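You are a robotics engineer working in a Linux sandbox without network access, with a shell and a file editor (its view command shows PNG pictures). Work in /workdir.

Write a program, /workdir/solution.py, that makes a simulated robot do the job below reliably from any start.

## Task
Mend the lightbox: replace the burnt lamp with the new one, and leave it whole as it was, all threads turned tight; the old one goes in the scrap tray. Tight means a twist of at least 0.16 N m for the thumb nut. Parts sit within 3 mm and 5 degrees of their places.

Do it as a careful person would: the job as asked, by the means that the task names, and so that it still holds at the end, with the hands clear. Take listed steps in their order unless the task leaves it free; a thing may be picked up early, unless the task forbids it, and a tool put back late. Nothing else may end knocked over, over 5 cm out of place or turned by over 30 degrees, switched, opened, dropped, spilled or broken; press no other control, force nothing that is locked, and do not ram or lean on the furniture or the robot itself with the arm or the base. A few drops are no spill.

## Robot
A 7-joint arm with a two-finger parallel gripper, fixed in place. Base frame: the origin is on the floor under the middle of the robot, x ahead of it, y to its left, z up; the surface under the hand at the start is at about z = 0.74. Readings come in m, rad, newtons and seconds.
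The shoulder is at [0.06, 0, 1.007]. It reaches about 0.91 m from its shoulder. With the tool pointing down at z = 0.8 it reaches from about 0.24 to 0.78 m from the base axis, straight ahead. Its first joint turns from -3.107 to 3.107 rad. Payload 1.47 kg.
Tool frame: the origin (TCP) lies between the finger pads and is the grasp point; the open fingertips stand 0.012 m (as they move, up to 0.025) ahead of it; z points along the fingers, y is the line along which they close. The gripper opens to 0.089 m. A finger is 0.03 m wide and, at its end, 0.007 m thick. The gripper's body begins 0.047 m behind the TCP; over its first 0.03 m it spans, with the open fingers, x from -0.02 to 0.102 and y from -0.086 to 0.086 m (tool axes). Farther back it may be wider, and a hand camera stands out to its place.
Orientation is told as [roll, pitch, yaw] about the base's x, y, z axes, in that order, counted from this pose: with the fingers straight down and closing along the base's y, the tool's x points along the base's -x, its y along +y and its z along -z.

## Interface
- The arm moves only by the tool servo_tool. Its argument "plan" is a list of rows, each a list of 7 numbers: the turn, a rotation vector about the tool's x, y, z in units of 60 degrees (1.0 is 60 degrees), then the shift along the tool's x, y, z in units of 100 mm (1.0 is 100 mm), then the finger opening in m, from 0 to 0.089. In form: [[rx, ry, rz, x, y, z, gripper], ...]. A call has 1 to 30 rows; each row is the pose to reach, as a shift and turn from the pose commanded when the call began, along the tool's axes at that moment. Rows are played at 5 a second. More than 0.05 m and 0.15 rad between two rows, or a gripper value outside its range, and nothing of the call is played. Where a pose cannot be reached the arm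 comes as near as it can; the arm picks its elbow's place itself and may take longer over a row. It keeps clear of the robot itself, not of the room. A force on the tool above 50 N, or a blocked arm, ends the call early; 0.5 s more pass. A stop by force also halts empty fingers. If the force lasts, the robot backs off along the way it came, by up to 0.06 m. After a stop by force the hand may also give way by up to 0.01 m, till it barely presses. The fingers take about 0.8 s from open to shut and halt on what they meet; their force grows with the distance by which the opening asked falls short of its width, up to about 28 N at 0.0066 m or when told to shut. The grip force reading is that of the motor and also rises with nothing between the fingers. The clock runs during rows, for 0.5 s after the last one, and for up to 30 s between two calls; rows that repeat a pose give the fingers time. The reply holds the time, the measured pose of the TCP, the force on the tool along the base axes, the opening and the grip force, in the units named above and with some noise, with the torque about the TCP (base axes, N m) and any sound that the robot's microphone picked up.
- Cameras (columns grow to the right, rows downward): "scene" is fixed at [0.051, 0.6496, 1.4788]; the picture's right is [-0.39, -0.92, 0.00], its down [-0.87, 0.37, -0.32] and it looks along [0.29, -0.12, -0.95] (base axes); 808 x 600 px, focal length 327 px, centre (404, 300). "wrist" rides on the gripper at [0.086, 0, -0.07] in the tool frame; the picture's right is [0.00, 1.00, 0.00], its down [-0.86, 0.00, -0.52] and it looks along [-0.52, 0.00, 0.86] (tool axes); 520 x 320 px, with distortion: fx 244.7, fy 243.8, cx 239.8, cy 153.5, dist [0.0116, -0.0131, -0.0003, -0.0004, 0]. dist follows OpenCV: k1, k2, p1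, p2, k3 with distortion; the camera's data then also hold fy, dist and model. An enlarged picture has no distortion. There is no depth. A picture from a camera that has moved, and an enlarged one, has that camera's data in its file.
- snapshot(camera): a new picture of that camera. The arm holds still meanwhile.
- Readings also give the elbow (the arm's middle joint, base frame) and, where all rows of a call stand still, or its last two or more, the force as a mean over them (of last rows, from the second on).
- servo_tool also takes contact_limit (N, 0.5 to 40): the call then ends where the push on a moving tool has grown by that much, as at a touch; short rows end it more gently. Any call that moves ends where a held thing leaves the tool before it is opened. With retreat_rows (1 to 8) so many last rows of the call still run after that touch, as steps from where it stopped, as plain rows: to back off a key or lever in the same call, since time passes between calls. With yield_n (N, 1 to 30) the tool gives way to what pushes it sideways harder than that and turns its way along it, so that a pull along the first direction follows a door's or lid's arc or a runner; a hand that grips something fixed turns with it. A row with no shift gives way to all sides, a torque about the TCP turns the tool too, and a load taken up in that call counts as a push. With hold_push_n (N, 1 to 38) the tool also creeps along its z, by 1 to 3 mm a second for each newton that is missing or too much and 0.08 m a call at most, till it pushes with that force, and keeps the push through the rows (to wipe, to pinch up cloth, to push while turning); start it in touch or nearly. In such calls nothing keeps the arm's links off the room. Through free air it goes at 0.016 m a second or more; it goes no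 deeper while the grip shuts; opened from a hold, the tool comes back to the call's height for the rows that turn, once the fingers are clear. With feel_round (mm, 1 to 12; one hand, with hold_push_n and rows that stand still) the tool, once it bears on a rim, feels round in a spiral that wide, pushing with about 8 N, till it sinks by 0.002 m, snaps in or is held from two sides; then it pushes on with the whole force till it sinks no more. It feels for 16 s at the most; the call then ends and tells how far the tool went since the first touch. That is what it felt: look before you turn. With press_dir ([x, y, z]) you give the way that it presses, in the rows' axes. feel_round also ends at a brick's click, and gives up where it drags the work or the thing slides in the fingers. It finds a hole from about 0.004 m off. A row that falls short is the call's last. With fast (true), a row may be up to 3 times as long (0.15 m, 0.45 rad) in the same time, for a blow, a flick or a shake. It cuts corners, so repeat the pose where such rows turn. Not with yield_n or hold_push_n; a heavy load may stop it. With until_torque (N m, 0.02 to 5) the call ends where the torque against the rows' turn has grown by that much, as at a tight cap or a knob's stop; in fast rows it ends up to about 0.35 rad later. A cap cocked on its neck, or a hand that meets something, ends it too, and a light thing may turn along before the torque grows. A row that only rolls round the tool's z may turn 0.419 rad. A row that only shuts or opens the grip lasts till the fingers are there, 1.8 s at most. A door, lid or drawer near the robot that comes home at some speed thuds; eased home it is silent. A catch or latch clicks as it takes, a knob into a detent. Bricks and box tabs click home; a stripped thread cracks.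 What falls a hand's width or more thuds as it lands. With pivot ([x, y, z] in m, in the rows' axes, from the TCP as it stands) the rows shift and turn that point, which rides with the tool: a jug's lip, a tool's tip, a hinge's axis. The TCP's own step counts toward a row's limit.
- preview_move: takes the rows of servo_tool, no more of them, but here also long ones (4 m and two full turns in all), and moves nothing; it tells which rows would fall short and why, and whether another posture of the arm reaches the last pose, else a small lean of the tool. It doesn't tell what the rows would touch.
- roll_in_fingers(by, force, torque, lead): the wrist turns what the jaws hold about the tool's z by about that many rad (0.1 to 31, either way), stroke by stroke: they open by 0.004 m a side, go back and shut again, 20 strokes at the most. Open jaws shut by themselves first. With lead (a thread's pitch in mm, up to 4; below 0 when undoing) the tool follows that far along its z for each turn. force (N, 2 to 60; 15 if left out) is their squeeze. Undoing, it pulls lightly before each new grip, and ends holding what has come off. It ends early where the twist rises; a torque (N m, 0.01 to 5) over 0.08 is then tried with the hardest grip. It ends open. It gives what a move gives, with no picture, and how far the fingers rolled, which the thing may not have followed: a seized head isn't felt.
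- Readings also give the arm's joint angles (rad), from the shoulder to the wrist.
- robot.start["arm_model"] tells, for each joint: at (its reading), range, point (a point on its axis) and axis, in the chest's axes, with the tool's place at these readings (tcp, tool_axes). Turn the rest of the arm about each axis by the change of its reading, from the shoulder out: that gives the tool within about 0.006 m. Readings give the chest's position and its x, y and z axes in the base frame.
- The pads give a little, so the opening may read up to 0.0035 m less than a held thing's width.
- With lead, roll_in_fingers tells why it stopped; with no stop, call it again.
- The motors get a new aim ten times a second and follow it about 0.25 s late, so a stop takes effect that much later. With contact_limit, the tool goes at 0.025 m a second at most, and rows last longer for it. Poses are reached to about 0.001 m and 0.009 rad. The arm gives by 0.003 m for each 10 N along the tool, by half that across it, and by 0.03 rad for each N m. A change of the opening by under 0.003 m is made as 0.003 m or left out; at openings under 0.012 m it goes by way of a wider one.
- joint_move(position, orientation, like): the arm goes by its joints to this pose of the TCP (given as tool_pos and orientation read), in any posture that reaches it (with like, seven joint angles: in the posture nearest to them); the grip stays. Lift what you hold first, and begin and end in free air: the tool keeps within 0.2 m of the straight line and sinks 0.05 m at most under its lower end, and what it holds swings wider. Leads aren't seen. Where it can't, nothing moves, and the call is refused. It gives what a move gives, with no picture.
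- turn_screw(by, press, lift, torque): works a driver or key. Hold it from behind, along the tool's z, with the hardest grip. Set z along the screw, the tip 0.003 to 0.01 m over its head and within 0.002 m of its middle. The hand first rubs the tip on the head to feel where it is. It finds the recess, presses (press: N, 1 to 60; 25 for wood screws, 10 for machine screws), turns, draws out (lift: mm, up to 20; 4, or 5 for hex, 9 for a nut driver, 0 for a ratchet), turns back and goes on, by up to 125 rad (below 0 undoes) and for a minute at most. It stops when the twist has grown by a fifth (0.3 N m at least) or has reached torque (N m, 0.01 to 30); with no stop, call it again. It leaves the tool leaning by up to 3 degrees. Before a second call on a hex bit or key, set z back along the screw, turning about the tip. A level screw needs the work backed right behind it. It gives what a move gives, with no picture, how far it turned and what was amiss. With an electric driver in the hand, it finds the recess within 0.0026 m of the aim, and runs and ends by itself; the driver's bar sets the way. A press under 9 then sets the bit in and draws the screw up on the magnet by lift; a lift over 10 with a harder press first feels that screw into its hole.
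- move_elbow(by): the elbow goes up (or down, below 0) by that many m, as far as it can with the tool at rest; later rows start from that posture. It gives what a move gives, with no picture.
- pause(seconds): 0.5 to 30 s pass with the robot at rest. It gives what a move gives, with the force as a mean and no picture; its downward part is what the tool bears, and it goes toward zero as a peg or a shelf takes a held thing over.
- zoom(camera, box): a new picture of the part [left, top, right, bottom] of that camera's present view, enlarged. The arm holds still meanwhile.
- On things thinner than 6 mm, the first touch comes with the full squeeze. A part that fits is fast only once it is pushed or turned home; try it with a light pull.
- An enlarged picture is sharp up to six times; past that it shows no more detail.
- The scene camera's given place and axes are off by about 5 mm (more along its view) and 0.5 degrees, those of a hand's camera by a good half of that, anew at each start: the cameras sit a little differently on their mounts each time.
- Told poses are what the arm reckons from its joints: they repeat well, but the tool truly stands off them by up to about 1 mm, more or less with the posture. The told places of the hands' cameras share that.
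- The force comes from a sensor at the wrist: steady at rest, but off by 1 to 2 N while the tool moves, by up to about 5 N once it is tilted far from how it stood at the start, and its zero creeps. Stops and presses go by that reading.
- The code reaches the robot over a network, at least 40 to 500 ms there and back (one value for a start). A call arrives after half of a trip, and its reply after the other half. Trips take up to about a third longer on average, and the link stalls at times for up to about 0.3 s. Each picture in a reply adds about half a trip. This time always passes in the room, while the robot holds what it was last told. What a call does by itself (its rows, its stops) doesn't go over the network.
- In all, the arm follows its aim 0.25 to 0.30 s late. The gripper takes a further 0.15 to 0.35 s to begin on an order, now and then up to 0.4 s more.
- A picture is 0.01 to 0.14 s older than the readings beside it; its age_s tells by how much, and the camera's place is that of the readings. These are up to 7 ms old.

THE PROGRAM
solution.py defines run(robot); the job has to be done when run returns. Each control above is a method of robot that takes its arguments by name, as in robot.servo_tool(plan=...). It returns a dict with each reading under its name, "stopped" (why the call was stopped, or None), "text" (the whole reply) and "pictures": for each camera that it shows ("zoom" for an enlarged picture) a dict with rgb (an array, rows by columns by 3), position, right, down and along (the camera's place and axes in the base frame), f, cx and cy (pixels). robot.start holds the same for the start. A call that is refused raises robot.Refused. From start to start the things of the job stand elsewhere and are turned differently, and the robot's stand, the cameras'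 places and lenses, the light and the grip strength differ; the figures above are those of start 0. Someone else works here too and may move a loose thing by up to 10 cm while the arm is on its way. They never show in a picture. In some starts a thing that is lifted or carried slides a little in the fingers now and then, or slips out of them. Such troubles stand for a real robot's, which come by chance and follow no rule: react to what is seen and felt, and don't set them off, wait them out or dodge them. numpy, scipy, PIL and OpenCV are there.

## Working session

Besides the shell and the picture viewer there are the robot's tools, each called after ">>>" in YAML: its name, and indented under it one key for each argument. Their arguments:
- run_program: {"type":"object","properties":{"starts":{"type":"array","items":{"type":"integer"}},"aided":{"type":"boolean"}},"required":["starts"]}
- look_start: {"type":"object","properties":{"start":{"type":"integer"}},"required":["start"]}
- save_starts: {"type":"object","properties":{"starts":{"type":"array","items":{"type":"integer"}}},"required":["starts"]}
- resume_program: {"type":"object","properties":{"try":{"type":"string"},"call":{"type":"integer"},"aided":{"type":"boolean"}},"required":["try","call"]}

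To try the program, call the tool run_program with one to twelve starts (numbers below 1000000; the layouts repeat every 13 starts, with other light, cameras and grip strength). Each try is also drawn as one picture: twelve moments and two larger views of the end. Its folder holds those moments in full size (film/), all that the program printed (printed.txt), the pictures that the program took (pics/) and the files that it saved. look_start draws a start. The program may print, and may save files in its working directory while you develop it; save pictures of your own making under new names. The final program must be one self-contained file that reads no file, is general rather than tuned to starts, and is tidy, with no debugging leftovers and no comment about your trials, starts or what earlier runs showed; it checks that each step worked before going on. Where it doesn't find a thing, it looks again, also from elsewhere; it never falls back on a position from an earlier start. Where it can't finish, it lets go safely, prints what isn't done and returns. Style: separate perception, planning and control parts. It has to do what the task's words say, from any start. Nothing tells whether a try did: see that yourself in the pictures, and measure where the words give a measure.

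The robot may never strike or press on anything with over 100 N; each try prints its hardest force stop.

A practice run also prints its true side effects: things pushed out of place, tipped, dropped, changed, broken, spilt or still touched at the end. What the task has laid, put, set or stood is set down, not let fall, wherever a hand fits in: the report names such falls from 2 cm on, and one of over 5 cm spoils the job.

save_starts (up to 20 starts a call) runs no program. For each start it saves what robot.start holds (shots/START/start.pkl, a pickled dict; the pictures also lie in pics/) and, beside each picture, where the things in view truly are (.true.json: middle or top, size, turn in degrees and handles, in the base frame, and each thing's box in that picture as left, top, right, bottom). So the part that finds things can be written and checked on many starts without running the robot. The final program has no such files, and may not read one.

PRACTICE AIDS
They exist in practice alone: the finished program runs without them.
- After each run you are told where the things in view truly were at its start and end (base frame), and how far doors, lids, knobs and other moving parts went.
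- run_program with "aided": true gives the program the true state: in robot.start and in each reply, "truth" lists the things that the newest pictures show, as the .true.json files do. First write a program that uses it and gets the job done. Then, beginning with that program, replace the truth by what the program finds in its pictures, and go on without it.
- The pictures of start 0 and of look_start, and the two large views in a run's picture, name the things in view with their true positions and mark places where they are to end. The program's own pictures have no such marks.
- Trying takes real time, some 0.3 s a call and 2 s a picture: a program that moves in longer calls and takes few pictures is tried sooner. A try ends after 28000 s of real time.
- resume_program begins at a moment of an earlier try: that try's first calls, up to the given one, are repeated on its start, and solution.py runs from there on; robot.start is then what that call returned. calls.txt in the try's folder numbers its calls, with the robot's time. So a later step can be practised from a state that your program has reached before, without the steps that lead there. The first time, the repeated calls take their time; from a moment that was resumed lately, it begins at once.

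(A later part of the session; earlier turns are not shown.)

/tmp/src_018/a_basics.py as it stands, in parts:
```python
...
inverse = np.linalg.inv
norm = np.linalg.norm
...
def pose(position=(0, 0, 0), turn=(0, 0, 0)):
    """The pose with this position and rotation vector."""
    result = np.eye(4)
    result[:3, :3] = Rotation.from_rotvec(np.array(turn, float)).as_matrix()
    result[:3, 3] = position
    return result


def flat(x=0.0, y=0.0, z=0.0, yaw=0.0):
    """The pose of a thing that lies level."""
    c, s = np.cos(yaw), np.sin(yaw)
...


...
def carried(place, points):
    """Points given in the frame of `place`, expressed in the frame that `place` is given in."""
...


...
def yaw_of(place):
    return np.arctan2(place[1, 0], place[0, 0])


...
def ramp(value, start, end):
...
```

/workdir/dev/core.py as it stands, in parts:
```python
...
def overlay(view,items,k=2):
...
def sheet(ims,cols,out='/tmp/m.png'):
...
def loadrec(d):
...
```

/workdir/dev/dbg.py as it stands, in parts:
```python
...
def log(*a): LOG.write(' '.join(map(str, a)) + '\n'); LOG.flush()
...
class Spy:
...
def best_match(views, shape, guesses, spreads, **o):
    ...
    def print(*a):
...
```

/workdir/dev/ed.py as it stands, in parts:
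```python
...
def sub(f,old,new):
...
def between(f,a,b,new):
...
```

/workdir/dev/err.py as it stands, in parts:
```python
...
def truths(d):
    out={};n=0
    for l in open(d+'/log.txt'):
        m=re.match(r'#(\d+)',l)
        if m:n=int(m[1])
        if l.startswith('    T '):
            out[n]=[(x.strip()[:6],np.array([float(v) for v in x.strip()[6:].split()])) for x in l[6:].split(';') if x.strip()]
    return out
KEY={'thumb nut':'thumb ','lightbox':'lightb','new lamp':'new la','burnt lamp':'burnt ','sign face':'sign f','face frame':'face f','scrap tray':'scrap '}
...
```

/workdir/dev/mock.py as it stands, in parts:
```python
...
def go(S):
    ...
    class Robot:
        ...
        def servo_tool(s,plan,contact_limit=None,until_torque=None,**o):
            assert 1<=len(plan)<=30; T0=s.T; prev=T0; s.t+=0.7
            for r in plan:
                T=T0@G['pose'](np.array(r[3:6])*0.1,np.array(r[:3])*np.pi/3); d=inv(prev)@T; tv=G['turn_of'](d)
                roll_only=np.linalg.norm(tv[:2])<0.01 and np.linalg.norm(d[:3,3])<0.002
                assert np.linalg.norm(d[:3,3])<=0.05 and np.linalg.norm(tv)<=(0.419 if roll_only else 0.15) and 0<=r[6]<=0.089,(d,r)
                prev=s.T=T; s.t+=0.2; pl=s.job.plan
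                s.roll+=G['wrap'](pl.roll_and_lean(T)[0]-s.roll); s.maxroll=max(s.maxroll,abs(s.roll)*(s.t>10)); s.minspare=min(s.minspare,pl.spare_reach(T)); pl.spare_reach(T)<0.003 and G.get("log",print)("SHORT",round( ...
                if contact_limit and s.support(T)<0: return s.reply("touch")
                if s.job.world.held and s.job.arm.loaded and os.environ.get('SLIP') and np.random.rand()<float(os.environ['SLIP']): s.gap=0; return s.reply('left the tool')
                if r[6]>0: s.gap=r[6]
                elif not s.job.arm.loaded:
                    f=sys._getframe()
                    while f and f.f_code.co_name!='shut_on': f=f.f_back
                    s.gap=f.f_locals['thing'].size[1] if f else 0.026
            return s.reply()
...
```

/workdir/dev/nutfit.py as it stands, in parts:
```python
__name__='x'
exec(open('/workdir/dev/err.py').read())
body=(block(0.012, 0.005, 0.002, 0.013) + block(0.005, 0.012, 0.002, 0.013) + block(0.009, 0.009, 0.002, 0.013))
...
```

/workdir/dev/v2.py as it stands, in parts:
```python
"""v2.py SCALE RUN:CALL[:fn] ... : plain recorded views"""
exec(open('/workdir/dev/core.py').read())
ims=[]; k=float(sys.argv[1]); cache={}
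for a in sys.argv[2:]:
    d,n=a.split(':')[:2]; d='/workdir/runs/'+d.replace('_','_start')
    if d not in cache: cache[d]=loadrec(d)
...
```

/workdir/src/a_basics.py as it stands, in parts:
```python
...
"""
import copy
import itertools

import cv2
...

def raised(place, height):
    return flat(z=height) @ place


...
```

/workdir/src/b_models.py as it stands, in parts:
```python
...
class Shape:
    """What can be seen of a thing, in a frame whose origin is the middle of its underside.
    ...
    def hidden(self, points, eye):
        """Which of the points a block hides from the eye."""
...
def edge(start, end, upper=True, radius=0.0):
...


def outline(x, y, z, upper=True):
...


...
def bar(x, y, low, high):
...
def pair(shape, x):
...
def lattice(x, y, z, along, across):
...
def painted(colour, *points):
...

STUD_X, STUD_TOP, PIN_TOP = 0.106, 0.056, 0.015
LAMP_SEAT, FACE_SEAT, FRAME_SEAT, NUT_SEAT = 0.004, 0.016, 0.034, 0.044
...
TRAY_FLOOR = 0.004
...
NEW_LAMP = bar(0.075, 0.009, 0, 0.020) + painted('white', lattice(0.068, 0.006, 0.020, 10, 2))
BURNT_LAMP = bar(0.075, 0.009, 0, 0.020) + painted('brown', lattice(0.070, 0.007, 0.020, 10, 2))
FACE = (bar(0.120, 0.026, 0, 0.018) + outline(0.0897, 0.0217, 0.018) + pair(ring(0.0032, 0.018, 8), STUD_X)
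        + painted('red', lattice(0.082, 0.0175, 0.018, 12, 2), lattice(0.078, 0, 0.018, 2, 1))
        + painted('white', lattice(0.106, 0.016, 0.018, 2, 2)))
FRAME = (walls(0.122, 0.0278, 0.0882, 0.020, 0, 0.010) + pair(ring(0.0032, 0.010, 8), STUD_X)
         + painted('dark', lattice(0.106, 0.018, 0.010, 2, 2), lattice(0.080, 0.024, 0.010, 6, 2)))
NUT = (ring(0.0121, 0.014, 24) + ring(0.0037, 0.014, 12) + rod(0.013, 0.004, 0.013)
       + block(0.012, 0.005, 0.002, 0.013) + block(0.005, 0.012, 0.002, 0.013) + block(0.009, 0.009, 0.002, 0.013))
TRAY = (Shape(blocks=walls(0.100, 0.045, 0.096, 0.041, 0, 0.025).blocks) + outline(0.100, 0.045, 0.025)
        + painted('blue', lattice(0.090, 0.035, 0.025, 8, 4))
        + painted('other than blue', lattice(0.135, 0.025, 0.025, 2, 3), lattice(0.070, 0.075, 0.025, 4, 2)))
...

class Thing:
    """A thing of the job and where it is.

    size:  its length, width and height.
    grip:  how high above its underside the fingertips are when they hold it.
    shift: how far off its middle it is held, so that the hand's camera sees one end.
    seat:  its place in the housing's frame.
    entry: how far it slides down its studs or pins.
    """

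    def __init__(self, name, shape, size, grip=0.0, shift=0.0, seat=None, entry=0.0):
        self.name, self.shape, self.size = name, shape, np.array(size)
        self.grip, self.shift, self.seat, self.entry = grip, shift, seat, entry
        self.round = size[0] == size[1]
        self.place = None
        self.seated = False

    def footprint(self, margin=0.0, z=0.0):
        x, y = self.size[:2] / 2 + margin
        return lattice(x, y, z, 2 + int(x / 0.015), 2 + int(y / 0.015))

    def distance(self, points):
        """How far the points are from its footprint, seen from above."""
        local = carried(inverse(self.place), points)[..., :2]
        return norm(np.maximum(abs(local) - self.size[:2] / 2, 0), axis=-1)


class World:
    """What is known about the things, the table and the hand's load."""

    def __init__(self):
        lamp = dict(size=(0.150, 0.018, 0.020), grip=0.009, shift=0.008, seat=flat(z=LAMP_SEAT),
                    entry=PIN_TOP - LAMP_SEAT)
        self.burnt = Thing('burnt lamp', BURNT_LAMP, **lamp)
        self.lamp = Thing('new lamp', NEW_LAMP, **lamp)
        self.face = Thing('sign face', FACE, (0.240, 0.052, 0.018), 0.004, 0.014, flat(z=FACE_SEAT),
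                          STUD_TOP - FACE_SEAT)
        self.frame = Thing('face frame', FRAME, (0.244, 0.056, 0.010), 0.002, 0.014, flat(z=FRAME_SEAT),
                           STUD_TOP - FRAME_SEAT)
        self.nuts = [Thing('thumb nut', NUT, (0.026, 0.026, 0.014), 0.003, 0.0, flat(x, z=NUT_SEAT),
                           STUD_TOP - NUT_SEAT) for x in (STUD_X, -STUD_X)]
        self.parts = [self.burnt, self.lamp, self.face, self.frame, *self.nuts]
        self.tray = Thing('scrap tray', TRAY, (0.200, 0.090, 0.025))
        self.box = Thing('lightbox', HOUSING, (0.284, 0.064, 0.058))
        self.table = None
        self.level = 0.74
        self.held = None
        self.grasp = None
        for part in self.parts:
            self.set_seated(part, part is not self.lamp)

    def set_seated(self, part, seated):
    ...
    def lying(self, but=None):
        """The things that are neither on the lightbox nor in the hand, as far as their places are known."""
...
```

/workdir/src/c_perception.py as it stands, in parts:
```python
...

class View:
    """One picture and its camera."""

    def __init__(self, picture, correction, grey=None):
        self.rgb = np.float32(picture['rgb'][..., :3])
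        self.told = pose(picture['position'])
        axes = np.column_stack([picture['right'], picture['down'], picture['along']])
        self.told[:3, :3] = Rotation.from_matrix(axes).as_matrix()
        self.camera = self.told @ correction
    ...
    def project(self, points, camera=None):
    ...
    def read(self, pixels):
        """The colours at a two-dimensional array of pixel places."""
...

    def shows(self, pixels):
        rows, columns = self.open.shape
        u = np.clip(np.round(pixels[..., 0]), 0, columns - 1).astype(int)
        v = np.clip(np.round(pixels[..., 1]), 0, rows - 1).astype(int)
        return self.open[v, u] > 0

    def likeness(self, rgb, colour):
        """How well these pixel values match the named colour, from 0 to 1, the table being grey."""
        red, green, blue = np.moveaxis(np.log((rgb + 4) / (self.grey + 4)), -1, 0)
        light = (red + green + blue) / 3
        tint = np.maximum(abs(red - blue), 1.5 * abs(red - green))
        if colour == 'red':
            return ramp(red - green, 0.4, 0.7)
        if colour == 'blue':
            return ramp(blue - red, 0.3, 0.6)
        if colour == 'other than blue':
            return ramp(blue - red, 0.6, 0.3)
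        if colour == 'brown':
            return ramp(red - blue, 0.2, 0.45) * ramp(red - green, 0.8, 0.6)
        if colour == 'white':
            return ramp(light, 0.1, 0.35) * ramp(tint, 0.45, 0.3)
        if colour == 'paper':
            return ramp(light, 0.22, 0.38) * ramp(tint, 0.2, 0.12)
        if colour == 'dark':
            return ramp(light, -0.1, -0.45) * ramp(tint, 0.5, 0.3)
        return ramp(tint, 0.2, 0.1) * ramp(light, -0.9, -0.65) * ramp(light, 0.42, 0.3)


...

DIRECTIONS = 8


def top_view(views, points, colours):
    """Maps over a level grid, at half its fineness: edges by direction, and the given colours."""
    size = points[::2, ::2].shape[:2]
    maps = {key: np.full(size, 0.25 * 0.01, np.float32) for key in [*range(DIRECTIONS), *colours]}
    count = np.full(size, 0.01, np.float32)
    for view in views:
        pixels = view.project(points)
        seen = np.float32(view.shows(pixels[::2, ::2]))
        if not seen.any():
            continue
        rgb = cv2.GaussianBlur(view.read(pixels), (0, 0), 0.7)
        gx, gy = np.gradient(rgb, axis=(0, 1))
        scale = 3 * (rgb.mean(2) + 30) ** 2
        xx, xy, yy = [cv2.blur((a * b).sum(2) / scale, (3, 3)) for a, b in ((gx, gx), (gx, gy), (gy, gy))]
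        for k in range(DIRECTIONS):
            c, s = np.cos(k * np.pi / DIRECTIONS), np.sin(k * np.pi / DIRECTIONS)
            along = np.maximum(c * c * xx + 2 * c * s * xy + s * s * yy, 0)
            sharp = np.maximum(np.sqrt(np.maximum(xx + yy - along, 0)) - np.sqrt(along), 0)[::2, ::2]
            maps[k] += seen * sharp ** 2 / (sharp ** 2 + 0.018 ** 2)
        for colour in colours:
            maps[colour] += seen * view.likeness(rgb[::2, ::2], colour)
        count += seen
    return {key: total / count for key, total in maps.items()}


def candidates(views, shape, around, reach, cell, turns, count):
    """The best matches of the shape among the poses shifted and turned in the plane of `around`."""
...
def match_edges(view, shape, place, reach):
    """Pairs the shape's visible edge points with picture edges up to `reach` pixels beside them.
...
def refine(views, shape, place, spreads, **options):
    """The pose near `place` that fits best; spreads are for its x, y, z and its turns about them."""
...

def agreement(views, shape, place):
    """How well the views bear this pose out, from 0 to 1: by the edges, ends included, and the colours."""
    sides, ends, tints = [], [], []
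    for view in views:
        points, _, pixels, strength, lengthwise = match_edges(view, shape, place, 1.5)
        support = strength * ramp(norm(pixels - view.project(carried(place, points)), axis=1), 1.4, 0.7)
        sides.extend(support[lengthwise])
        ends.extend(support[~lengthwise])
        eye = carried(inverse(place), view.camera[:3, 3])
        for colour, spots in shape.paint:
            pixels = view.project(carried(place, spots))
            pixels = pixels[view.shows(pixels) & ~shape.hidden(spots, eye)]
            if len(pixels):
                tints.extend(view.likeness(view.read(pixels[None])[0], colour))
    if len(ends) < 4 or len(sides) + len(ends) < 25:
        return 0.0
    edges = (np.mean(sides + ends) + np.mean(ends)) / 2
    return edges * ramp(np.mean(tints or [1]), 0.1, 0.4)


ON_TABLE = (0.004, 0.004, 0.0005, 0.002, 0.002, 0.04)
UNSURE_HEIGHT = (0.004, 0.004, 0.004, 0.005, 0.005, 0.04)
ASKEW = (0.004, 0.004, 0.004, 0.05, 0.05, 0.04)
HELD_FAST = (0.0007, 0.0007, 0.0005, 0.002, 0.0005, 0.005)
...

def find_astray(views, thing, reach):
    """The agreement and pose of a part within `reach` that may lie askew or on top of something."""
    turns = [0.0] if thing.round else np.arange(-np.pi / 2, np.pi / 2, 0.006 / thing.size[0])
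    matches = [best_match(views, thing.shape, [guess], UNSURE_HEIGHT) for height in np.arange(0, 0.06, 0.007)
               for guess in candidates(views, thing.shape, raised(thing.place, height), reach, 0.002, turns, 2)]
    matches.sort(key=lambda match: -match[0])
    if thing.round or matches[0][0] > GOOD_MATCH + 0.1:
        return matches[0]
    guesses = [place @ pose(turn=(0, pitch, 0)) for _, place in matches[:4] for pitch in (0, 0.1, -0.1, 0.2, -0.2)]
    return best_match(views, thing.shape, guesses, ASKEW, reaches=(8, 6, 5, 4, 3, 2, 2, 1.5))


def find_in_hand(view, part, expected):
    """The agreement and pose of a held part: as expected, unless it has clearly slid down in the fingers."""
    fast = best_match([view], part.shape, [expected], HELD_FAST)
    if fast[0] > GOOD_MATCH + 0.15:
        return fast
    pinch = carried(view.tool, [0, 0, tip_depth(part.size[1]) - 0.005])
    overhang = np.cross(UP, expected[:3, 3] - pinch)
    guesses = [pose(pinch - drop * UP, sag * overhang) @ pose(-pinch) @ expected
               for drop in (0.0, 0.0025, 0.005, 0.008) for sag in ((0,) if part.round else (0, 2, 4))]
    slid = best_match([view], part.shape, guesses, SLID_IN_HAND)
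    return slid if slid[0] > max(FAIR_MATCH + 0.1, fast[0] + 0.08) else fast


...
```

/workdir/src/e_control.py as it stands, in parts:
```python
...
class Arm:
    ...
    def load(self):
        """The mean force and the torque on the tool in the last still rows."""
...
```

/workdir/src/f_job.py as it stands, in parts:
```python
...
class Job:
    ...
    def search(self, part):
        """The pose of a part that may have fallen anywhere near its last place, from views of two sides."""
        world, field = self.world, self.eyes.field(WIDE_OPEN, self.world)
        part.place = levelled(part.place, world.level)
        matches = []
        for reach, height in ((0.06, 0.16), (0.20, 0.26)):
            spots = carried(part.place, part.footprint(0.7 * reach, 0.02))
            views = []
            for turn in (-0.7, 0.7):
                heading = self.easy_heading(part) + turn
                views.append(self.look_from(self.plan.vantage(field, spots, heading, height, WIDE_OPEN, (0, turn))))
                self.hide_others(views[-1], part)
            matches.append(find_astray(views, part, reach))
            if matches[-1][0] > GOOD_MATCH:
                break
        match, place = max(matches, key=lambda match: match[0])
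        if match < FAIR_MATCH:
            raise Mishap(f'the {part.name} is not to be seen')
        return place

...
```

```bash
cd /workdir; cat > dev/v3.py <<'E'
"""v3.py SCALE RUN:CALL[:thing] ... : recorded views with the results drawn"""
exec(open('/workdir/dev/core.py').read())
ims=[]; k=float(sys.argv[1]); cache={}
for a in sys.argv[2:]:
    p=a.split(':'); d='/workdir/runs/'+p[0].replace('_','_start')
    if d not in cache: cache[d]=loadrec(d)
    rs=[r for r in cache[d]['rec'] if r['n']==int(p[1]) and (len(p)<3 or p[2] in r['thing'])]
    r=max(rs,key=lambda r:r['result'][0]); ims.append(overlay(r['view'],[(r['shape'],r['result'][1])],k))
sheet(ims,2)
E
python dev/v3.py 1.5 023_14:172:tray 023_14:197:tray 023_17:363:light 023_19:304:light
```

```text
(no output)
```

View /tmp/m.png

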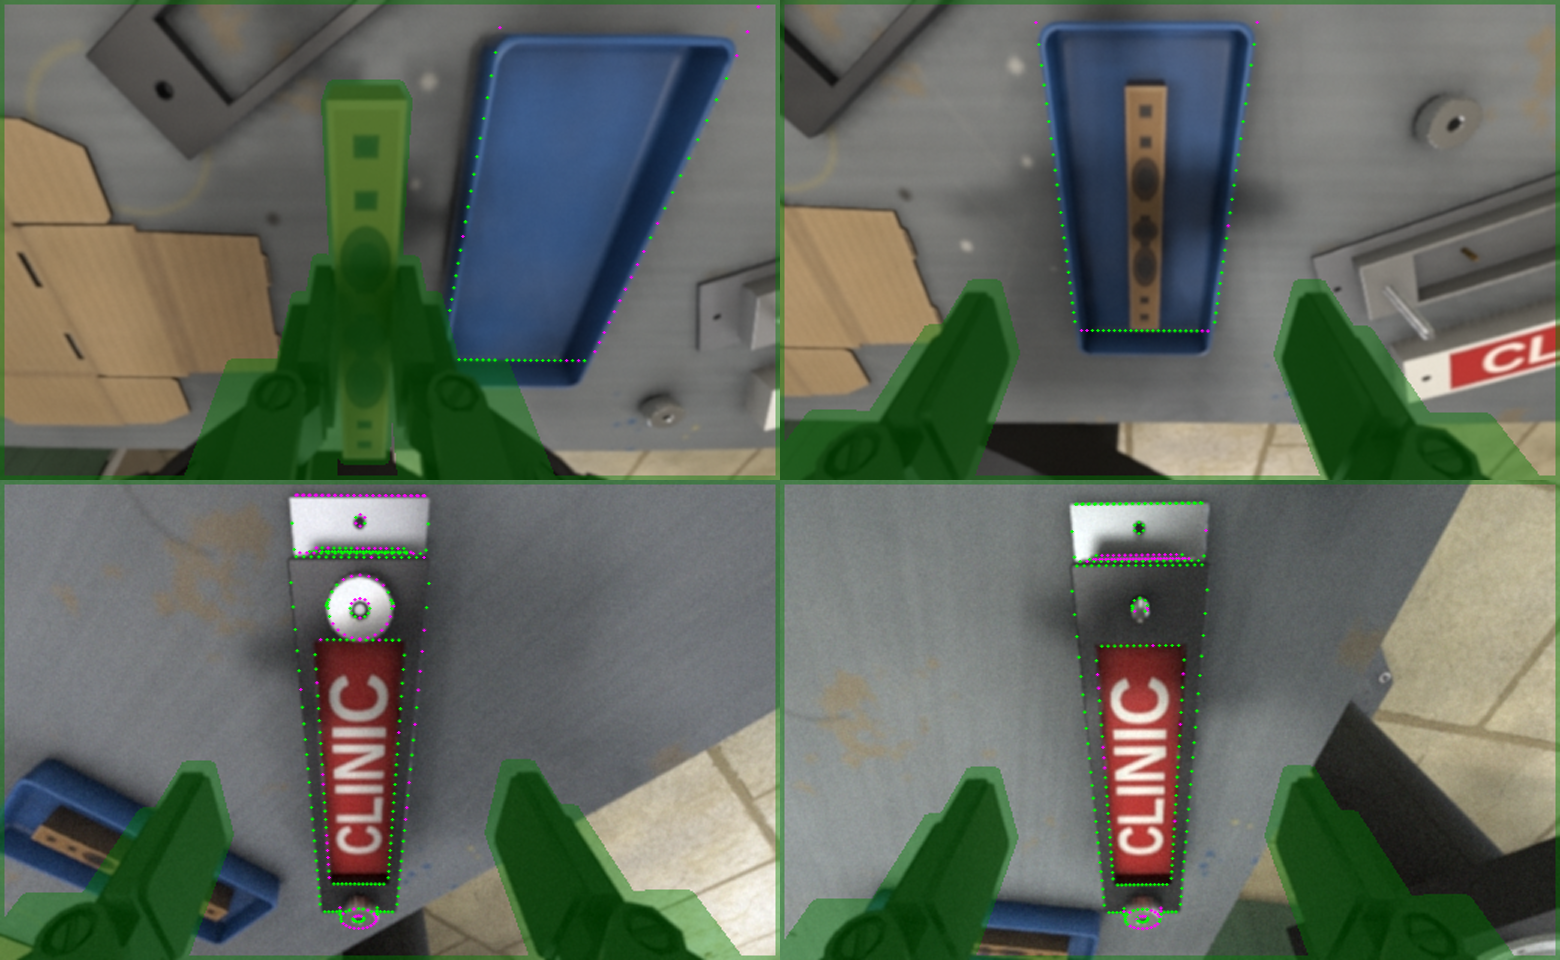

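```bash
cd /workdir; cat > dev/st.py <<'E'
"""st.py RUNDIRS: slide_on tries and wiggles per insert, slips"""
import sys,re
for d in sys.argv[1:]:
    out=[];cur=None;held=None
    for l in open(d+'/log.txt'):
        if l.startswith('> lift'): held=re.search(r"'(.*?)'",l)[1]
        if l.startswith('> insert'): cur=[re.search(r"'(.*?)'",l)[1].split()[-1],[]]; out.append(cur)
        if l.startswith('> slide_on'): cur[1].append(0)
        if l.startswith('> wiggle'): cur[1][-1]+=1
        if 'left the tool' in l and l.startswith('#'): out.append(['SLIP',held.split()[-1]+l.split()[0]])
    print(d[-7:],' '.join('%s%s'%(a,str(b).replace(' ','')) for a,b in out)[:200])
E
python dev/st.py runs/023_start*; cat dev/err.py | head -30; python - <<'E'
import json
j=json.load(open('/workdir/shots/0/pics/000_scene.true.json')) if __import__('os').path.exists('/workdir/shots/0/pics/000_scene.true.json') else None
print([t for t in (j if isinstance(j,list) else j.get('things',j)) if 'tray' in t['name'] or 'nut' in t['name'] or 'lamp' in t['name']] if j else __import__('glob').glob('/workdir/shots/*/*')[:8])
E
```

```text
start13 SLIPlamp#196 lamp[3,3,3] lamp[3,3,3] lamp[3,3,3] lamp[3,3,3] lamp[3,3,3] lamp[3,3,3]
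start14 lamp[0] face[0] frame[0] nut[0] nut[1]
start15 lamp[0] face[1] frame[] SLIPframe#233
start16 lamp[0] face[1] frame[] SLIPframe#225 frame[1] nut[0] nut[0]
start17 lamp[0] face[0] frame[0] nut[1] nut[0] nut[1] nut[1] nut[1]
start18 lamp[1] face[] SLIPface#227 face[0] frame[0] nut[0] nut[1]
start19 lamp[0] face[1] frame[1] nut[0] nut[0] nut[0]
start20 lamp[0] face[1] frame[0] nut[0] nut[0]
start21 lamp[0] face[0] frame[0] nut[1] nut[0]
start22 SLIPface#164 SLIPface#180 SLIPlamp#205 lamp[] lamp[] lamp[] lamp[] lamp[] lamp[] lamp[] lamp[]
start23 lamp[0] face[0] frame[0] nut[] nut[] nut[1] nut[0]
start24 lamp[0] face[1] frame[1] nut[0] nut[0]
exec(open('/workdir/dev/core.py').read())
def truths(d):
    out={};n=0
    for l in open(d+'/log.txt'):
        m=re.match(r'#(\d+)',l)
        if m:n=int(m[1])
        if l.startswith('    T '):
            out[n]=[(x.strip()[:6],np.array([float(v) for v in x.strip()[6:].split()])) for x in l[6:].split(';') if x.strip()]
    return out
KEY={'thumb nut':'thumb ','lightbox':'lightb','new lamp':'new la','burnt lamp':'burnt ','sign face':'sign f','face frame':'face f','scrap tray':'scrap '}
if __name__=='__main__':
  for d in sys.argv[1:]:
    R=loadrec(d); T=truths(d); out={}
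    for r in R['rec']:
        if r['n'] not in T or r['result'][0]<0.6 or r['n']<25: continue
        P=r['result'][1]; c=carried(P,[0,0,r['size'][2]/2])
        ts=[v for k,v in T[r['n']] if k==KEY[r['thing']]]
        if not ts: continue
        t=min(ts,key=lambda v:norm(v[:3]-c)); e=c-t[:3]
        if norm(e)>0.015: continue
        tool=r['view'].tool; e=flat(yaw=-yaw_of(tool))[:3,:3]@e
        out.setdefault((r['fn'][5:],r['thing']),[]).append(e*1e3)
    print(d[-7:],' | '.join('%s %s %d: %s'%(k[0],k[1].split()[-1],len(v),' '.join('%.1f'%x for x in np.median(v,0))) for k,v in out.items() if k[1] in('thumb nut','lightbox','sign face')))
[{'name': 'new lamp', 'centre': [0.673, 0.468, 0.75], 'size': [0.15, 0.018, 0.02], 'yaw': -91.0, 'tilt': 0, 'foot_top_z': [0.74, 0.76], 'box': [345, 146, 399, 172]}, {'name': 'thumb nut', 'centre': [0.339, 0.575, 0.791], 'size': [0.026, 0.026, 0.014], 'yaw': -14.0, 'tilt': 0, 'foot_top_z': [0.784, 0.798], 'box': [375, 264, 387, 276]}, {'name': 'thumb nut', 'centre': [0.545, 0.524, 0.791], 'size': [0.026, 0.026, 0.014], 'yaw': -14.0, 'tilt': 0, 'foot_top_z': [0.784, 0.798], 'box': [364, 187, 374, 198]}, {'name': 'scrap tray', 'top': [0.225, 0.518, 0.744], 'size': [0.082, 0.192], 'yaw': 0.0}, {'name': 'scrap tray', 'centre': [0.225, 0.518, 0.752], 'size': [0.09, 0.2, 0.025], 'yaw': 0.0, 'tilt': 0, 'foot_top_z': [0.74, 0.765], 'box': [377, 277, 471, 344]}]
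```

```bash
cd /workdir; cat > /tmp/a.py <<'E'
exec(open('/workdir/dev/core.py').read())
ims=[]
for d,n,tp in (('023_start14',197,(.455,.278,45)),('023_start21',None,(.068,.531,79)),('023_start20',None,(.557,.096,33))):
    R=loadrec('runs/'+d); rs=[r for r in R['rec'] if r['fn']=='find_near' and 'tray' in r['thing'] and (n is None or r['n']==n)]
    r=rs[-1]; v=r['view']; print(d,r['n'],r['result'][0],r['result'][1][:3,3],np.degrees(yaw_of(r['result'][1])))
    lev=r['result'][1][2,3]
    for z in (0.025,0.004):
        P=flat(tp[0],tp[1],lev+z,np.radians(tp[2]))
        x,y=np.meshgrid(np.arange(-120,120,1/3)*1e-3,np.arange(-55,55,1/3)*1e-3)
        im=np.uint8(np.clip(v.read(v.project(carried(P,np.stack([x,y,0*x],-1))))*1.5,0,255))
        a,b=(100,45) if z>0.01 else (96,41)
        for sx in (-1,1):
            im[::6,int(3*(120+sx*a))]=(255,255,0); im[int(3*(55+sx*b)),::6]=(255,255,0)
        ims.append(im)
sheet(ims,2)
E
python /tmp/a.py
```

```text
023_start14 197 0.7751325943180558 [0.4709 0.2952 0.7408] 45.19957507921356
023_start21 197 0.7567242364343043 [0.0689 0.5322 0.74  ] 79.2457847256693
023_start20 189 0.7955633979149486 [0.5594 0.0968 0.741 ] 33.372240368837105
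```

View /tmp/m.png

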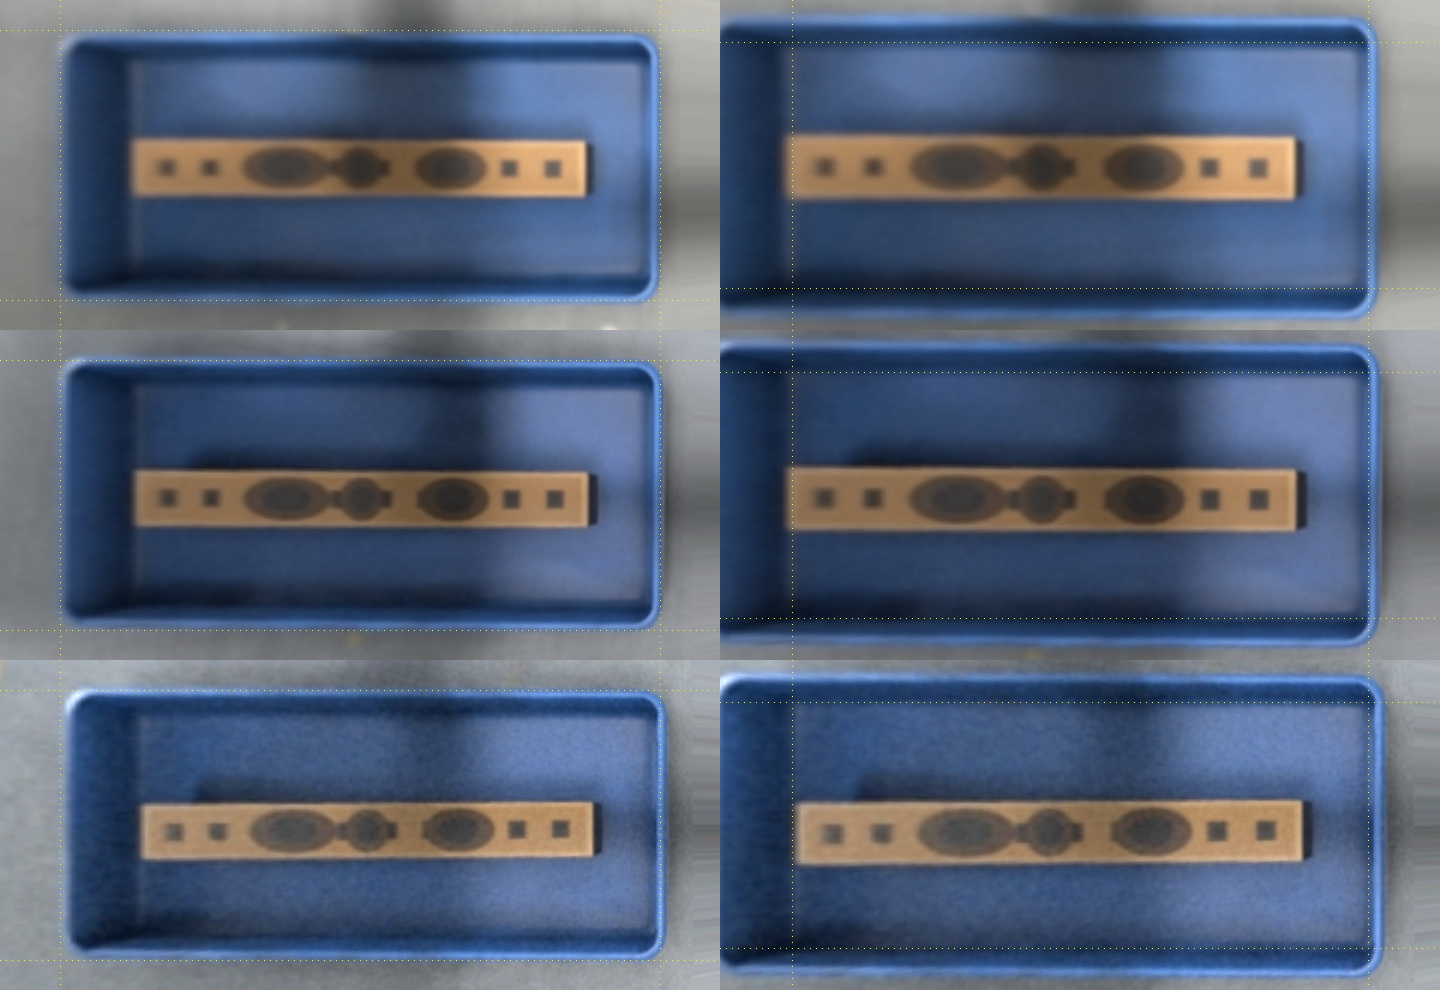

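```bash
cd /workdir; cat > /tmp/a.py <<'E'
exec(open('/workdir/dev/core.py').read())
print(cv2.__version__, hasattr(cv2,'createLineSegmentDetector'))
ims=[]
for s in range(13,25):
    R=loadrec('runs/023_start%d'%s); rs=[r for r in R['rec'] if r['fn']=='find_near' and 'new' in r['thing']]
    r=rs[0]; v=r['view']; P=r['result'][1]@flat(z=0.02)
    x,y=np.meshgrid(np.arange(-80,80,1/4)*1e-3,np.arange(-12,12,1/4)*1e-3)
    im=v.read(v.project(carried(P,np.stack([x,y,0*x],-1)))); ims.append(np.uint8(im))
    prof=im[44:52].mean(0); 
    led=np.array([prof[int(4*(80+c))-4:int(4*(80+c))+4].mean(0) for c in np.linspace(-63,63,10)]).mean(0); btw=np.array([prof[int(4*(80+c))-4:int(4*(80+c))+4].mean(0) for c in np.linspace(-56,56,9)]).mean(0)
    print(s,led.round(),btw.round())
sheet(ims,2)
E
python /tmp/a.py
```

```text
4.12.0 True
13 [188. 165.  85.] [205. 201. 197.]
14 [203. 179. 111.] [221. 216. 206.]
15 [198. 185. 117.] [212. 218. 218.]
16 [178. 154.  90.] [192. 185. 178.]
17 [199. 183. 130.] [219. 219. 218.]
18 [190. 163.  87.] [207. 198. 188.]
19 [206. 195. 140.] [223. 227. 222.]
20 [223. 203. 120.] [241. 242. 241.]
21 [208. 187. 111.] [224. 223. 221.]
22 [219. 196. 120.] [238. 237. 229.]
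23 [195. 172.  96.] [211. 207. 199.]
24 [178. 164.  99.] [190. 193. 193.]
```

View /tmp/m.png

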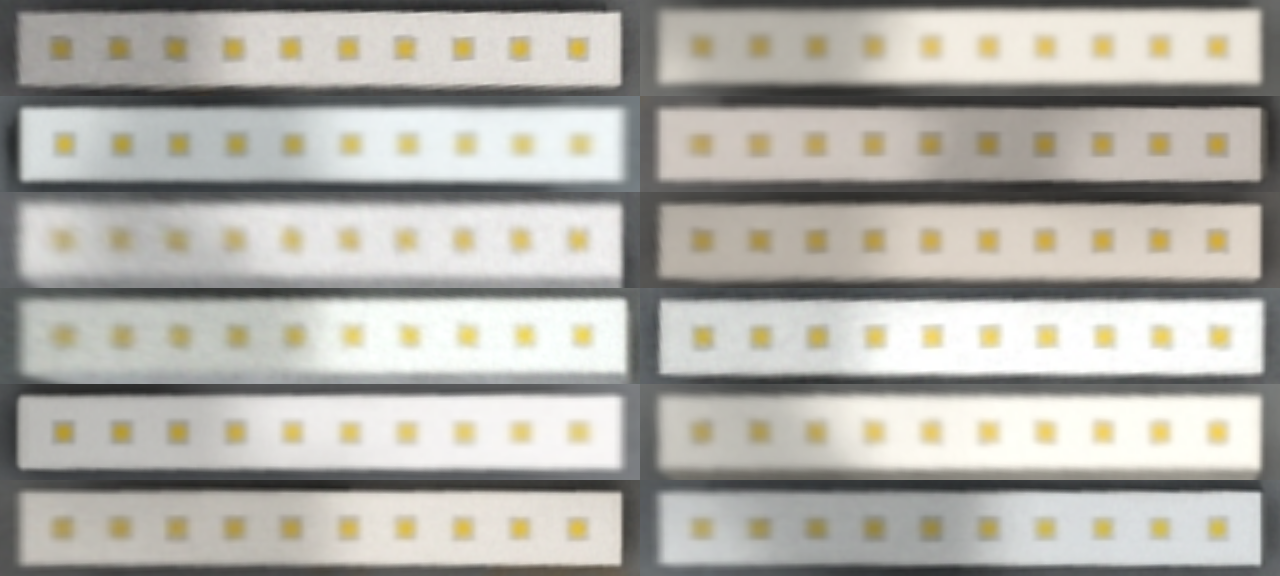

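```bash
cd /workdir; rm -rf /tmp/src_023; cp -r src /tmp/src_023; cat dev/ed.py; cat > /tmp/e1.py <<'E'
exec(open('/workdir/dev/ed.py').read())
sub(A,'''def raised(place, height):''','''def rolled(angle, y=0.0, z=0.0):
    """The turn by this angle about the line along x through (0, y, z)."""
    return pose((0, y, z), (angle, 0, 0)) @ pose((0, -y, -z))


def raised(place, height):''')
sub(B,'''STUD_X, STUD_TOP, PIN_TOP''','''def all_round(size, colour):
    """The upright edges of a bar of this size and the colour of all its faces."""
    x, y, z = np.divide(size, [2, 2, 1])
    posts = [edge((a, b, 0), (a, b, z), False) for a in (x, -x) for b in (y, -y)]
    return sum(posts, painted(colour, lattice(0.9 * x, y, z / 2, 6, 2),
                              *(lattice(0.9 * x, y - 0.003, height, 6, 2) for height in (0, z))))


STUD_X, STUD_TOP, PIN_TOP''')
sub(B,'''BURNT_LAMP = ''','''DIODES = painted('yellow', lattice(0.0643, 0, 0.020, 10, 1))
BURNT_LAMP = ''')
sub(B,'''.blocks) + outline(0.100, 0.045, 0.025)
''','''.blocks) + outline(0.099, 0.0443, 0.025)
        + pair(edge((0, -0.038, TRAY_FLOOR), (0, 0.038, TRAY_FLOOR)), 0.097)
''')
between(B,'class Thing:','class World:','''class Thing:
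    """A thing of the job and where it is; its size is its length, width and height as it lies."""

    def __init__(self, name, shape, size, grip=0.0):
        self.name, self.shape, self.size, self.grip = name, shape, np.array(size), grip
        self.round = size[0] == size[1]
        self.place = None
        self.seated = False

    def footprint(self, margin=0.0, z=0.0):
        x, y = self.size[:2] / 2 + margin
        return lattice(x, y, z, 2 + int(x / 0.015), 2 + int(y / 0.015))

    def distance(self, points):
        """How far the points are from its footprint, seen from above."""
        local = carried(inverse(self.place), points)[..., :2]
        return norm(np.maximum(abs(local) - self.size[:2] / 2, 0), axis=-1)

    def clearance(self, points):
        """How far the points are outside its solid blocks."""
        local = carried(inverse(self.place), points)[:, None]
        return np.maximum(self.shape.blocks[:, 0] - local, local - self.shape.blocks[:, 1]).max(2).min(1)


class Part(Thing):
    """A part of the lightbox.

    grip:    how high above its underside the fingertips are when they hold it.
    shift:   how far off its middle it is held, so that the hand's camera sees one end.
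    seat:    its place in the housing's frame.
    entry:   how far it slides down its studs or pins.
    whole:   its shape from all sides.
    sided:   whether its top looks different from its underside and has to be up.
    quarter: by how many quarter turns about its length it lies off the right way up.
    """

    def __init__(self, name, shape, size, colour, grip, shift, seat, top, marks=Shape(), sided=False):
        super().__init__(name, shape, size, grip)
        self.colour, self.shift, self.seat, self.entry = colour, shift, seat, top - seat[2, 3]
        self.upright_shape, self.upright_size = self.shape, self.size
        self.whole, self.sided = shape + marks + all_round(size, colour), sided
        self.quarter = 0

    def lie(self, place, quarter):
        """Takes the face that is this many quarter turns on for its underside; `place` is that of its whole."""
        self.quarter, self.shape = quarter % 4, self.upright_shape
        self.size = self.upright_size[[0, 2, 1]] if quarter % 2 else self.upright_size
        x, y, z = self.size / [2, 2, 1]
        if self.quarter:
            self.shape = bar(x, y, 0, z) + painted(self.colour, lattice(0.9 * x, y - 0.003, z, 8, 2))
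        self.place = place @ flat(z=self.upright_size[2] / 2) @ rolled(-quarter * np.pi / 2) @ flat(z=-z / 2)


''')
between(B,"        lamp = dict(size=","        self.parts = [",'''        lamp = dict(size=(0.150, 0.018, 0.020), grip=0.009, shift=0.008, seat=flat(z=LAMP_SEAT), top=PIN_TOP)
        self.burnt = Part('burnt lamp', BURNT_LAMP, colour='brown', **lamp)
        self.lamp = Part('new lamp', NEW_LAMP, colour='white', marks=DIODES, sided=True, **lamp)
        self.face = Part('sign face', FACE, (0.240, 0.052, 0.018), 'white', 0.004, 0.014, flat(z=FACE_SEAT),
                         STUD_TOP, sided=True)
        self.frame = Part('face frame', FRAME, (0.244, 0.056, 0.010), 'dark', 0.002, 0.014, flat(z=FRAME_SEAT),
                          STUD_TOP)
        self.nuts = [Part('thumb nut', NUT, (0.026, 0.026, 0.014), 'white', 0.003, 0.0, flat(x, z=NUT_SEAT),
                          STUD_TOP) for x in (STUD_X, -STUD_X)]
''')
sub(C,'''        if colour == 'white':''','''        if colour == 'yellow':
            return ramp(red - blue, 0.12, 0.3) * ramp(light, -0.3, 0.0)
        if colour == 'white':''')
sub(C,'''    def shows(self, pixels):
        rows, columns = self.open.shape
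        u = np.clip(np.round(pixels[..., 0]), 0, columns - 1).astype(int)
        v = np.clip(np.round(pixels[..., 1]), 0, rows - 1).astype(int)
        return self.open[v, u] > 0
''','''    def cells(self, pixels):
        """The rows and columns that are nearest to these pixel places."""
        cells = np.clip(np.round(pixels[..., ::-1]), 0, np.subtract(self.open.shape, 1)).astype(int)
        return cells[..., 0], cells[..., 1]

    def shows(self, pixels):
        return self.open[self.cells(pixels)] > 0

    @functools.cached_property
    def strengths(self):
        return edge_strengths(cv2.GaussianBlur(self.rgb, (0, 0), 0.7))

    def traces(self, points, directions):
        """How clearly edges of the picture run through these points in space, in these directions."""
        pixels = self.project(points)
        way = self.project(points + 1e-3 * directions) - pixels
        bins = np.round(np.arctan2(way[..., 0], way[..., 1]) * DIRECTIONS / np.pi).astype(int) % DIRECTIONS
        return np.where(self.shows(pixels), self.strengths[(bins, *self.cells(pixels))], UNSEEN)
''')
sub(A,'import copy\n','import copy\nimport functools\n')
sub(C,'''DIRECTIONS = 8


def top_view''','''def edge_strengths(rgb, step=1):
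    """How clearly the cells of a picture lie on an edge of each direction, counted from its first axis."""
    gx, gy = np.gradient(rgb, axis=(0, 1))
    scale = 3 * (rgb.mean(2) + 30) ** 2
    xx, xy, yy = [cv2.blur((a * b).sum(2) / scale, (3, 3))[::step, ::step] for a, b in ((gx, gx), (gx, gy), (gy, gy))]
    turns = np.float32(np.arange(DIRECTIONS) * np.pi / DIRECTIONS)[:, None, None]
    along = np.maximum(np.cos(turns) ** 2 * xx + np.sin(2 * turns) * xy + np.sin(turns) ** 2 * yy, 0)
    sharp = np.maximum(np.sqrt(np.maximum(xx + yy - along, 0)) - np.sqrt(along), 0)
    return sharp ** 2 / (sharp ** 2 + 0.018 ** 2)


def top_view''')
sub(C,'''class View:''','''DIRECTIONS = 8
UNSEEN = 0.35           # what an edge or a colour counts for where it is out of sight


class View:''')
between(C,"        gx, gy = np.gradient(rgb, axis=(0, 1))\n        scale","        for colour in colours:",'''        for k, strength in enumerate(edge_strengths(rgb, 2)):
            maps[k] += seen * strength
''')
between(C,'def agreement(','ON_TABLE = ','''def edge_agreement(views, shape, place):
    """How well the views' edges bear this pose out, from 0 to 1; the shape's ends count for more."""
    sides, ends = [], []
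    for view in views:
        points, _, pixels, strength, lengthwise = match_edges(view, shape, place, 1.5)
        support = strength * ramp(norm(pixels - view.project(carried(place, points)), axis=1), 1.4, 0.7)
        sides.extend(support[lengthwise])
        ends.extend(support[~lengthwise])
    if len(ends) < 4 or len(sides) + len(ends) < 25:
        return 0.0
    return (np.mean(sides + ends) + np.mean(ends)) / 2


def tints(views, shape, place):
    """For each colour of the shape, how well its spots that are in sight have this colour."""
    found = {colour: [] for colour, _ in shape.paint}
    for view in views:
        eye = carried(inverse(place), view.camera[:3, 3])
        for colour, spots in shape.paint:
            pixels = view.project(carried(place, spots))
            pixels = pixels[view.shows(pixels) & ~shape.hidden(spots, eye)]
            if len(pixels):
                found[colour].extend(view.likeness(view.read(pixels[None])[0], colour))
    return list(found.values())


def agreement(views, shape, place):
    """How well the views bear this pose out, from 0 to 1, by the edges and the colours."""
    return edge_agreement(views, shape, place) * ramp(np.mean(sum(tints(views, shape, place), []) or [1]), 0.1, 0.4)


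''')
between(C,'def find_astray(','def find_in_hand(','''def find_nut(views, nut, reach):
    """The agreement and pose of a nut within `reach` that may lie on top of something."""
    guesses = [guess for height in np.arange(0, 0.06, 0.007)
               for guess in candidates(views, nut.shape, raised(nut.place, height), reach, 0.002, [0.0], 2)]
    return best_match(views, nut.shape, guesses, UNSURE_HEIGHT)


def lines_in_space(views, level):
    """The ends of the straight edges over the table that one view shows and the others bear out."""
    heights, parts = level + np.arange(0, 0.08, 0.0015), np.linspace(0.05, 0.95, 12)[:, None]
    for view in views:
        found = [cv2.createLineSegmentDetector().detect(np.uint8(view.rgb[..., channel]))[0] for channel in (0, 2)]
        segments = np.vstack([np.zeros((0, 2, 2))] + [each.reshape(-1, 2, 2) for each in found if each is not None])
        for segment in segments[norm(segments[:, 0] - segments[:, 1], axis=1) > 28]:
            if view.shows(segment[0] + parts * (segment[1] - segment[0])).mean() < 0.8:
                continue
            eye, rays = view.camera[:3, 3], np.c_[(segment - view.centre) / view.focal, [1, 1]] @ view.camera[:3, :3].T
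            starts, ends = (eye + ray * ((heights - eye[2]) / min(ray[2], -0.1))[:, None] for ray in rays)
            ways = (ends - starts[:, None])[:, :, None]
            lengths = norm(ways, axis=-1, keepdims=True)
            points = starts[:, None, None] + parts * ways
            score = np.mean([other.traces(points, ways / lengths).mean(-1) for other in views if other is not view], 0)
            score = cv2.GaussianBlur(score - 0.1 * abs(ways / lengths)[..., 0, 2], (0, 0), 1)
            for _ in range(3):
                i, j = np.unravel_index(score.argmax(), score.shape)
                if score[i, j] > 0.5:
                    yield score[i, j], starts[i], ends[j]
                cv2.circle(score, (int(j), int(i)), 5, 0, -1)


def poses_along(views, part, start, end, level):
    """Scores and poses of the whole part with one of its long edges on this line."""
    shape, (length, width, height) = part.whole, part.upright_size
    way = (end - start) * np.sign((end - start) @ part.place[:3, 0])
    line = flat(*(start + end) / 2, np.arctan2(way[1], way[0])) @ pose(turn=(0, -np.arcsin(way[2] / norm(way)), 0))
    slack = (length - norm(way)) / 2 + 0.006
    shifts = np.arange(-slack, slack, 0.002)[:, None, None] * line[:3, 0]
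    edges = np.vstack([shape.edges[abs(shape.edges[:, 3]) > 0.99][::4], shape.edges[abs(shape.edges[:, 3]) <= 0.99][::2]])
    for y, z, roll in itertools.product((width / 2, -width / 2), (0, height), np.arange(-24, 24) * np.pi / 24):
        place = line @ rolled(roll) @ pose((0, -y, -z))
        points = carried(place, edges[:, :3])
        clear = (points[:, 2].min() + shifts[:, 0, 2]) > level - 0.004
        if not clear.any() or not part.sided and abs(roll) > 1.6:
            continue
        traces = []
        for view in views:
            seen = ~shape.hidden(edges[:, :3], carried(inverse(place), view.camera[:3, 3]))
            traces.append(view.traces(points[seen] + shifts[clear], edges[seen, 3:6] @ place[:3, :3].T))
        scores = np.hstack(traces).mean(1)
        yield scores.max(), pose(shifts[clear][scores.argmax(), 0]) @ place


def find_astray(views, part, reach, world):
    """The agreement and pose of the whole of a long part within `reach`, however it lies."""
    lines, guesses, matches = [], [], []
    for _, start, end in sorted(lines_in_space(views, world.level), key=lambda line: -line[0]):
        points = np.linspace(start, end, 5)
        clearances = np.min([points[:, 2] - world.level] + [other.clearance(points) for other in world.lying(part)], 0)
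        if (len(lines) < 16 and np.median(clearances) > 0.004 and 0.025 < norm(end - start) < part.size[0] + 0.01
                and norm(points[2, :2] - part.place[:2, 3]) < reach + part.size[0] / 2
                and all(norm(np.cross(points - a, (b - a) / norm(b - a)), axis=1).max() > 0.003 for a, b in lines)):
            lines.append((start, end))
            guesses += poses_along(views, part, start, end, world.level)
    tried = []
    for _, guess in sorted(guesses, key=lambda guess: -guess[0]):
        if len(tried) < 16 and all(norm(guess[:3, 3] - other[:3, 3]) > 0.005 or guess[:3, 2] @ other[:3, 2] < 0.95
                                   for other in tried):
            tried.append(guess)
            place = refine(views, part.whole, guess, ASKEW)
            colours = np.mean([np.mean(each or [UNSEEN]) for each in tints(views, part.whole, place)])
            matches.append((edge_agreement(views, part.whole, place) * (0.7 + 0.3 * colours), place))
    return max(matches, key=lambda match: match[0], default=(0.0, part.place))


''')
sub(C,'ASKEW = (0.004, 0.004, 0.004, 0.05, 0.05, 0.04)','ASKEW = (0.004, 0.004, 0.004, 0.15, 0.05, 0.04)')
E
python /tmp/e1.py; cat > dev/as0.py <<'E'
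exec(open('/workdir/dev/err.py').read().split("if __name__")[0])
import time
def world_at(d,n,R):
    w=World(); T=truths(d); last={}; nuts=[]
    for k in sorted(T):
        if k>n: break
        for name,v in T[k]:
            if name=='thumb ':
                if v[2]<0.75: nuts=[u for u in nuts if norm(u[:2]-v[:2])>0.02]+[v]
            else: last[name]=v
    w.level=0.7408
    P=lambda v,h: flat(v[0],v[1],v[2]-h/2+0.0008,np.radians(v[3]))
    w.box.place=P(last['lightb'],0.056); w.tray.place=P(last['scrap '],0.025)
    for p in w.parts[:4]:
        v=last.get(KEY[p.name])
        seated=v is None or (norm(v[:2]-last['lightb'][:2])<0.004 and v[4]<3)
        w.set_seated(p,seated); p.place=w.box.place@p.seat if seated else P(v,p.size[2])
    for p,v in zip(w.nuts,nuts[-2:]): w.set_seated(p,False); p.place=P(v,0.014)
    return w,last
if __name__=='__main__':
  ims=[]
  for a in sys.argv[1:]:
    d,*ns=a.split(':'); d='/workdir/runs/'+d.replace('_','_start'); R=loadrec(d); ns=list(map(int,ns))
    rs=[r for r in R['rec'] if r['fn']=='find_astray' and r['n'] in ns]
    w,last=world_at(d,ns[-1],R); part=next(p for p in w.parts if p.name==rs[0]['thing']); w.set_seated(part,False); part.place=rs[0]['prior']
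    views=[r['view'] for r in rs]; t=time.time(); m,P=find_astray(views,part,0.15,w)
    print(a,part.name,len(views),'%.2f'%m,carried(P,[0,0,part.size[2]/2]),'yaw %.0f roll %.0f pitch %.0f'%(np.degrees(yaw_of(P)),np.degrees(np.arctan2(P[2,1],P[2,2])),np.degrees(np.arcsin(P[2,0]))),'true',last[KEY[part.name]],'%.0fs'%(time.time()-t))
    ims+=[overlay(v,[(part.whole,P)],1.3) for v in views[:2]]
  sheet(ims,2)
E
python dev/as0.py 023_15:238 023_15:238:242 023_22:210 023_22:210:214 023_22:223:227 023_22:185 023_13:201 023_13:212:216 023_16:229 023_18:233
```

```text
import sys
def sub(f,old,new):
    p='/workdir/src/'+f; s=open(p).read()
    assert s.count(old)==1,(f,s.count(old),old[:60])
    open(p,'w').write(s.replace(old,new))
def between(f,a,b,new):
    p='/workdir/src/'+f; s=open(p).read()
    assert s.count(a)==1,(f,s.count(a),a); i=s.index(a); j=s.index(b,i+len(a))
    open(p,'w').write(s[:i]+new+s[j:])
A,B,C,D,E_,F='a_basics.py b_models.py c_perception.py d_planning.py e_control.py f_job.py'.split()
023_15:238 face frame 2 0.62 [0.5218 0.0768 0.7646] yaw 155 roll -52 pitch 1 true [  0.521   0.073   0.763 -24.     45.   ] 4s
023_15:238:242 face frame 4 0.64 [0.5217 0.0763 0.7642] yaw 155 roll -52 pitch 0 true [  0.521   0.073   0.763 -24.     45.   ] 17s
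023_22:210 burnt lamp 2 0.42 [0.6738 0.0435 0.7803] yaw 133 roll -39 pitch 0 true [  0.657   0.043   0.759 -47.     45.   ] 3s
023_22:210:214 burnt lamp 4 0.76 [0.6566 0.0427 0.7606] yaw 133 roll -43 pitch 0 true [  0.657   0.043   0.759 -47.     45.   ] 10s
023_22:223:227 burnt lamp 4 0.72 [0.6589 0.0416 0.7607] yaw 133 roll -40 pitch 0 true [  0.659   0.042   0.759 -47.     42.   ] 10s
023_22:185 sign face 2 0.54 [0.6687 0.0403 0.7671] yaw 133 roll 0 pitch 0 true [  0.672   0.044   0.765 -47.      0.   ] 5s
023_13:201 new lamp 2 0.67 [0.6375 0.4674 0.7511] yaw 97 roll 90 pitch 0 true [  0.638   0.467   0.749 -83.     90.   ] 4s
023_13:212:216 new lamp 4 0.63 [0.6515 0.3692 0.7511] yaw 97 roll -89 pitch -0 true [  0.652   0.369   0.749 -83.     90.   ] 14sTraceback (most recent call last):
  File "/workdir/dev/as0.py", line 25, in <module>
    w,last=world_at(d,ns[-1],R); part=next(p for p in w.parts if p.name==rs[0]['thing']); w.set_seated(part,False); part.place=rs[0]['prior']
                                      ~~~~^^^^^^^^^^^^^^^^^^^^^^^^^^^^^^^^^^^^^^^^^^^^^^
  File "/workdir/dev/as0.py", line 25, in <genexpr>
    w,last=world_at(d,ns[-1],R); part=next(p for p in w.parts if p.name==rs[0]['thing']); w.set_seated(part,False); part.place=rs[0]['prior']
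                                                                         ~~^^^
IndexError: list index out of range
```

```bash
cd /workdir; python dev/as0.py 023_15:238:242 023_22:185 023_13:201 2>&1 | cut -c1-150
```

```text
023_15:238:242 face frame 4 0.64 [0.5217 0.0763 0.7642] yaw 155 roll -52 pitch 0 true [  0.521   0.073   0.763 -24.     45.   ] 14s
023_22:185 sign face 2 0.54 [0.6687 0.0403 0.7671] yaw 133 roll 0 pitch 0 true [  0.672   0.044   0.765 -47.      0.   ] 6s
023_13:201 new lamp 2 0.67 [0.6375 0.4674 0.7511] yaw 97 roll 90 pitch 0 true [  0.638   0.467   0.749 -83.     90.   ] 4s
```

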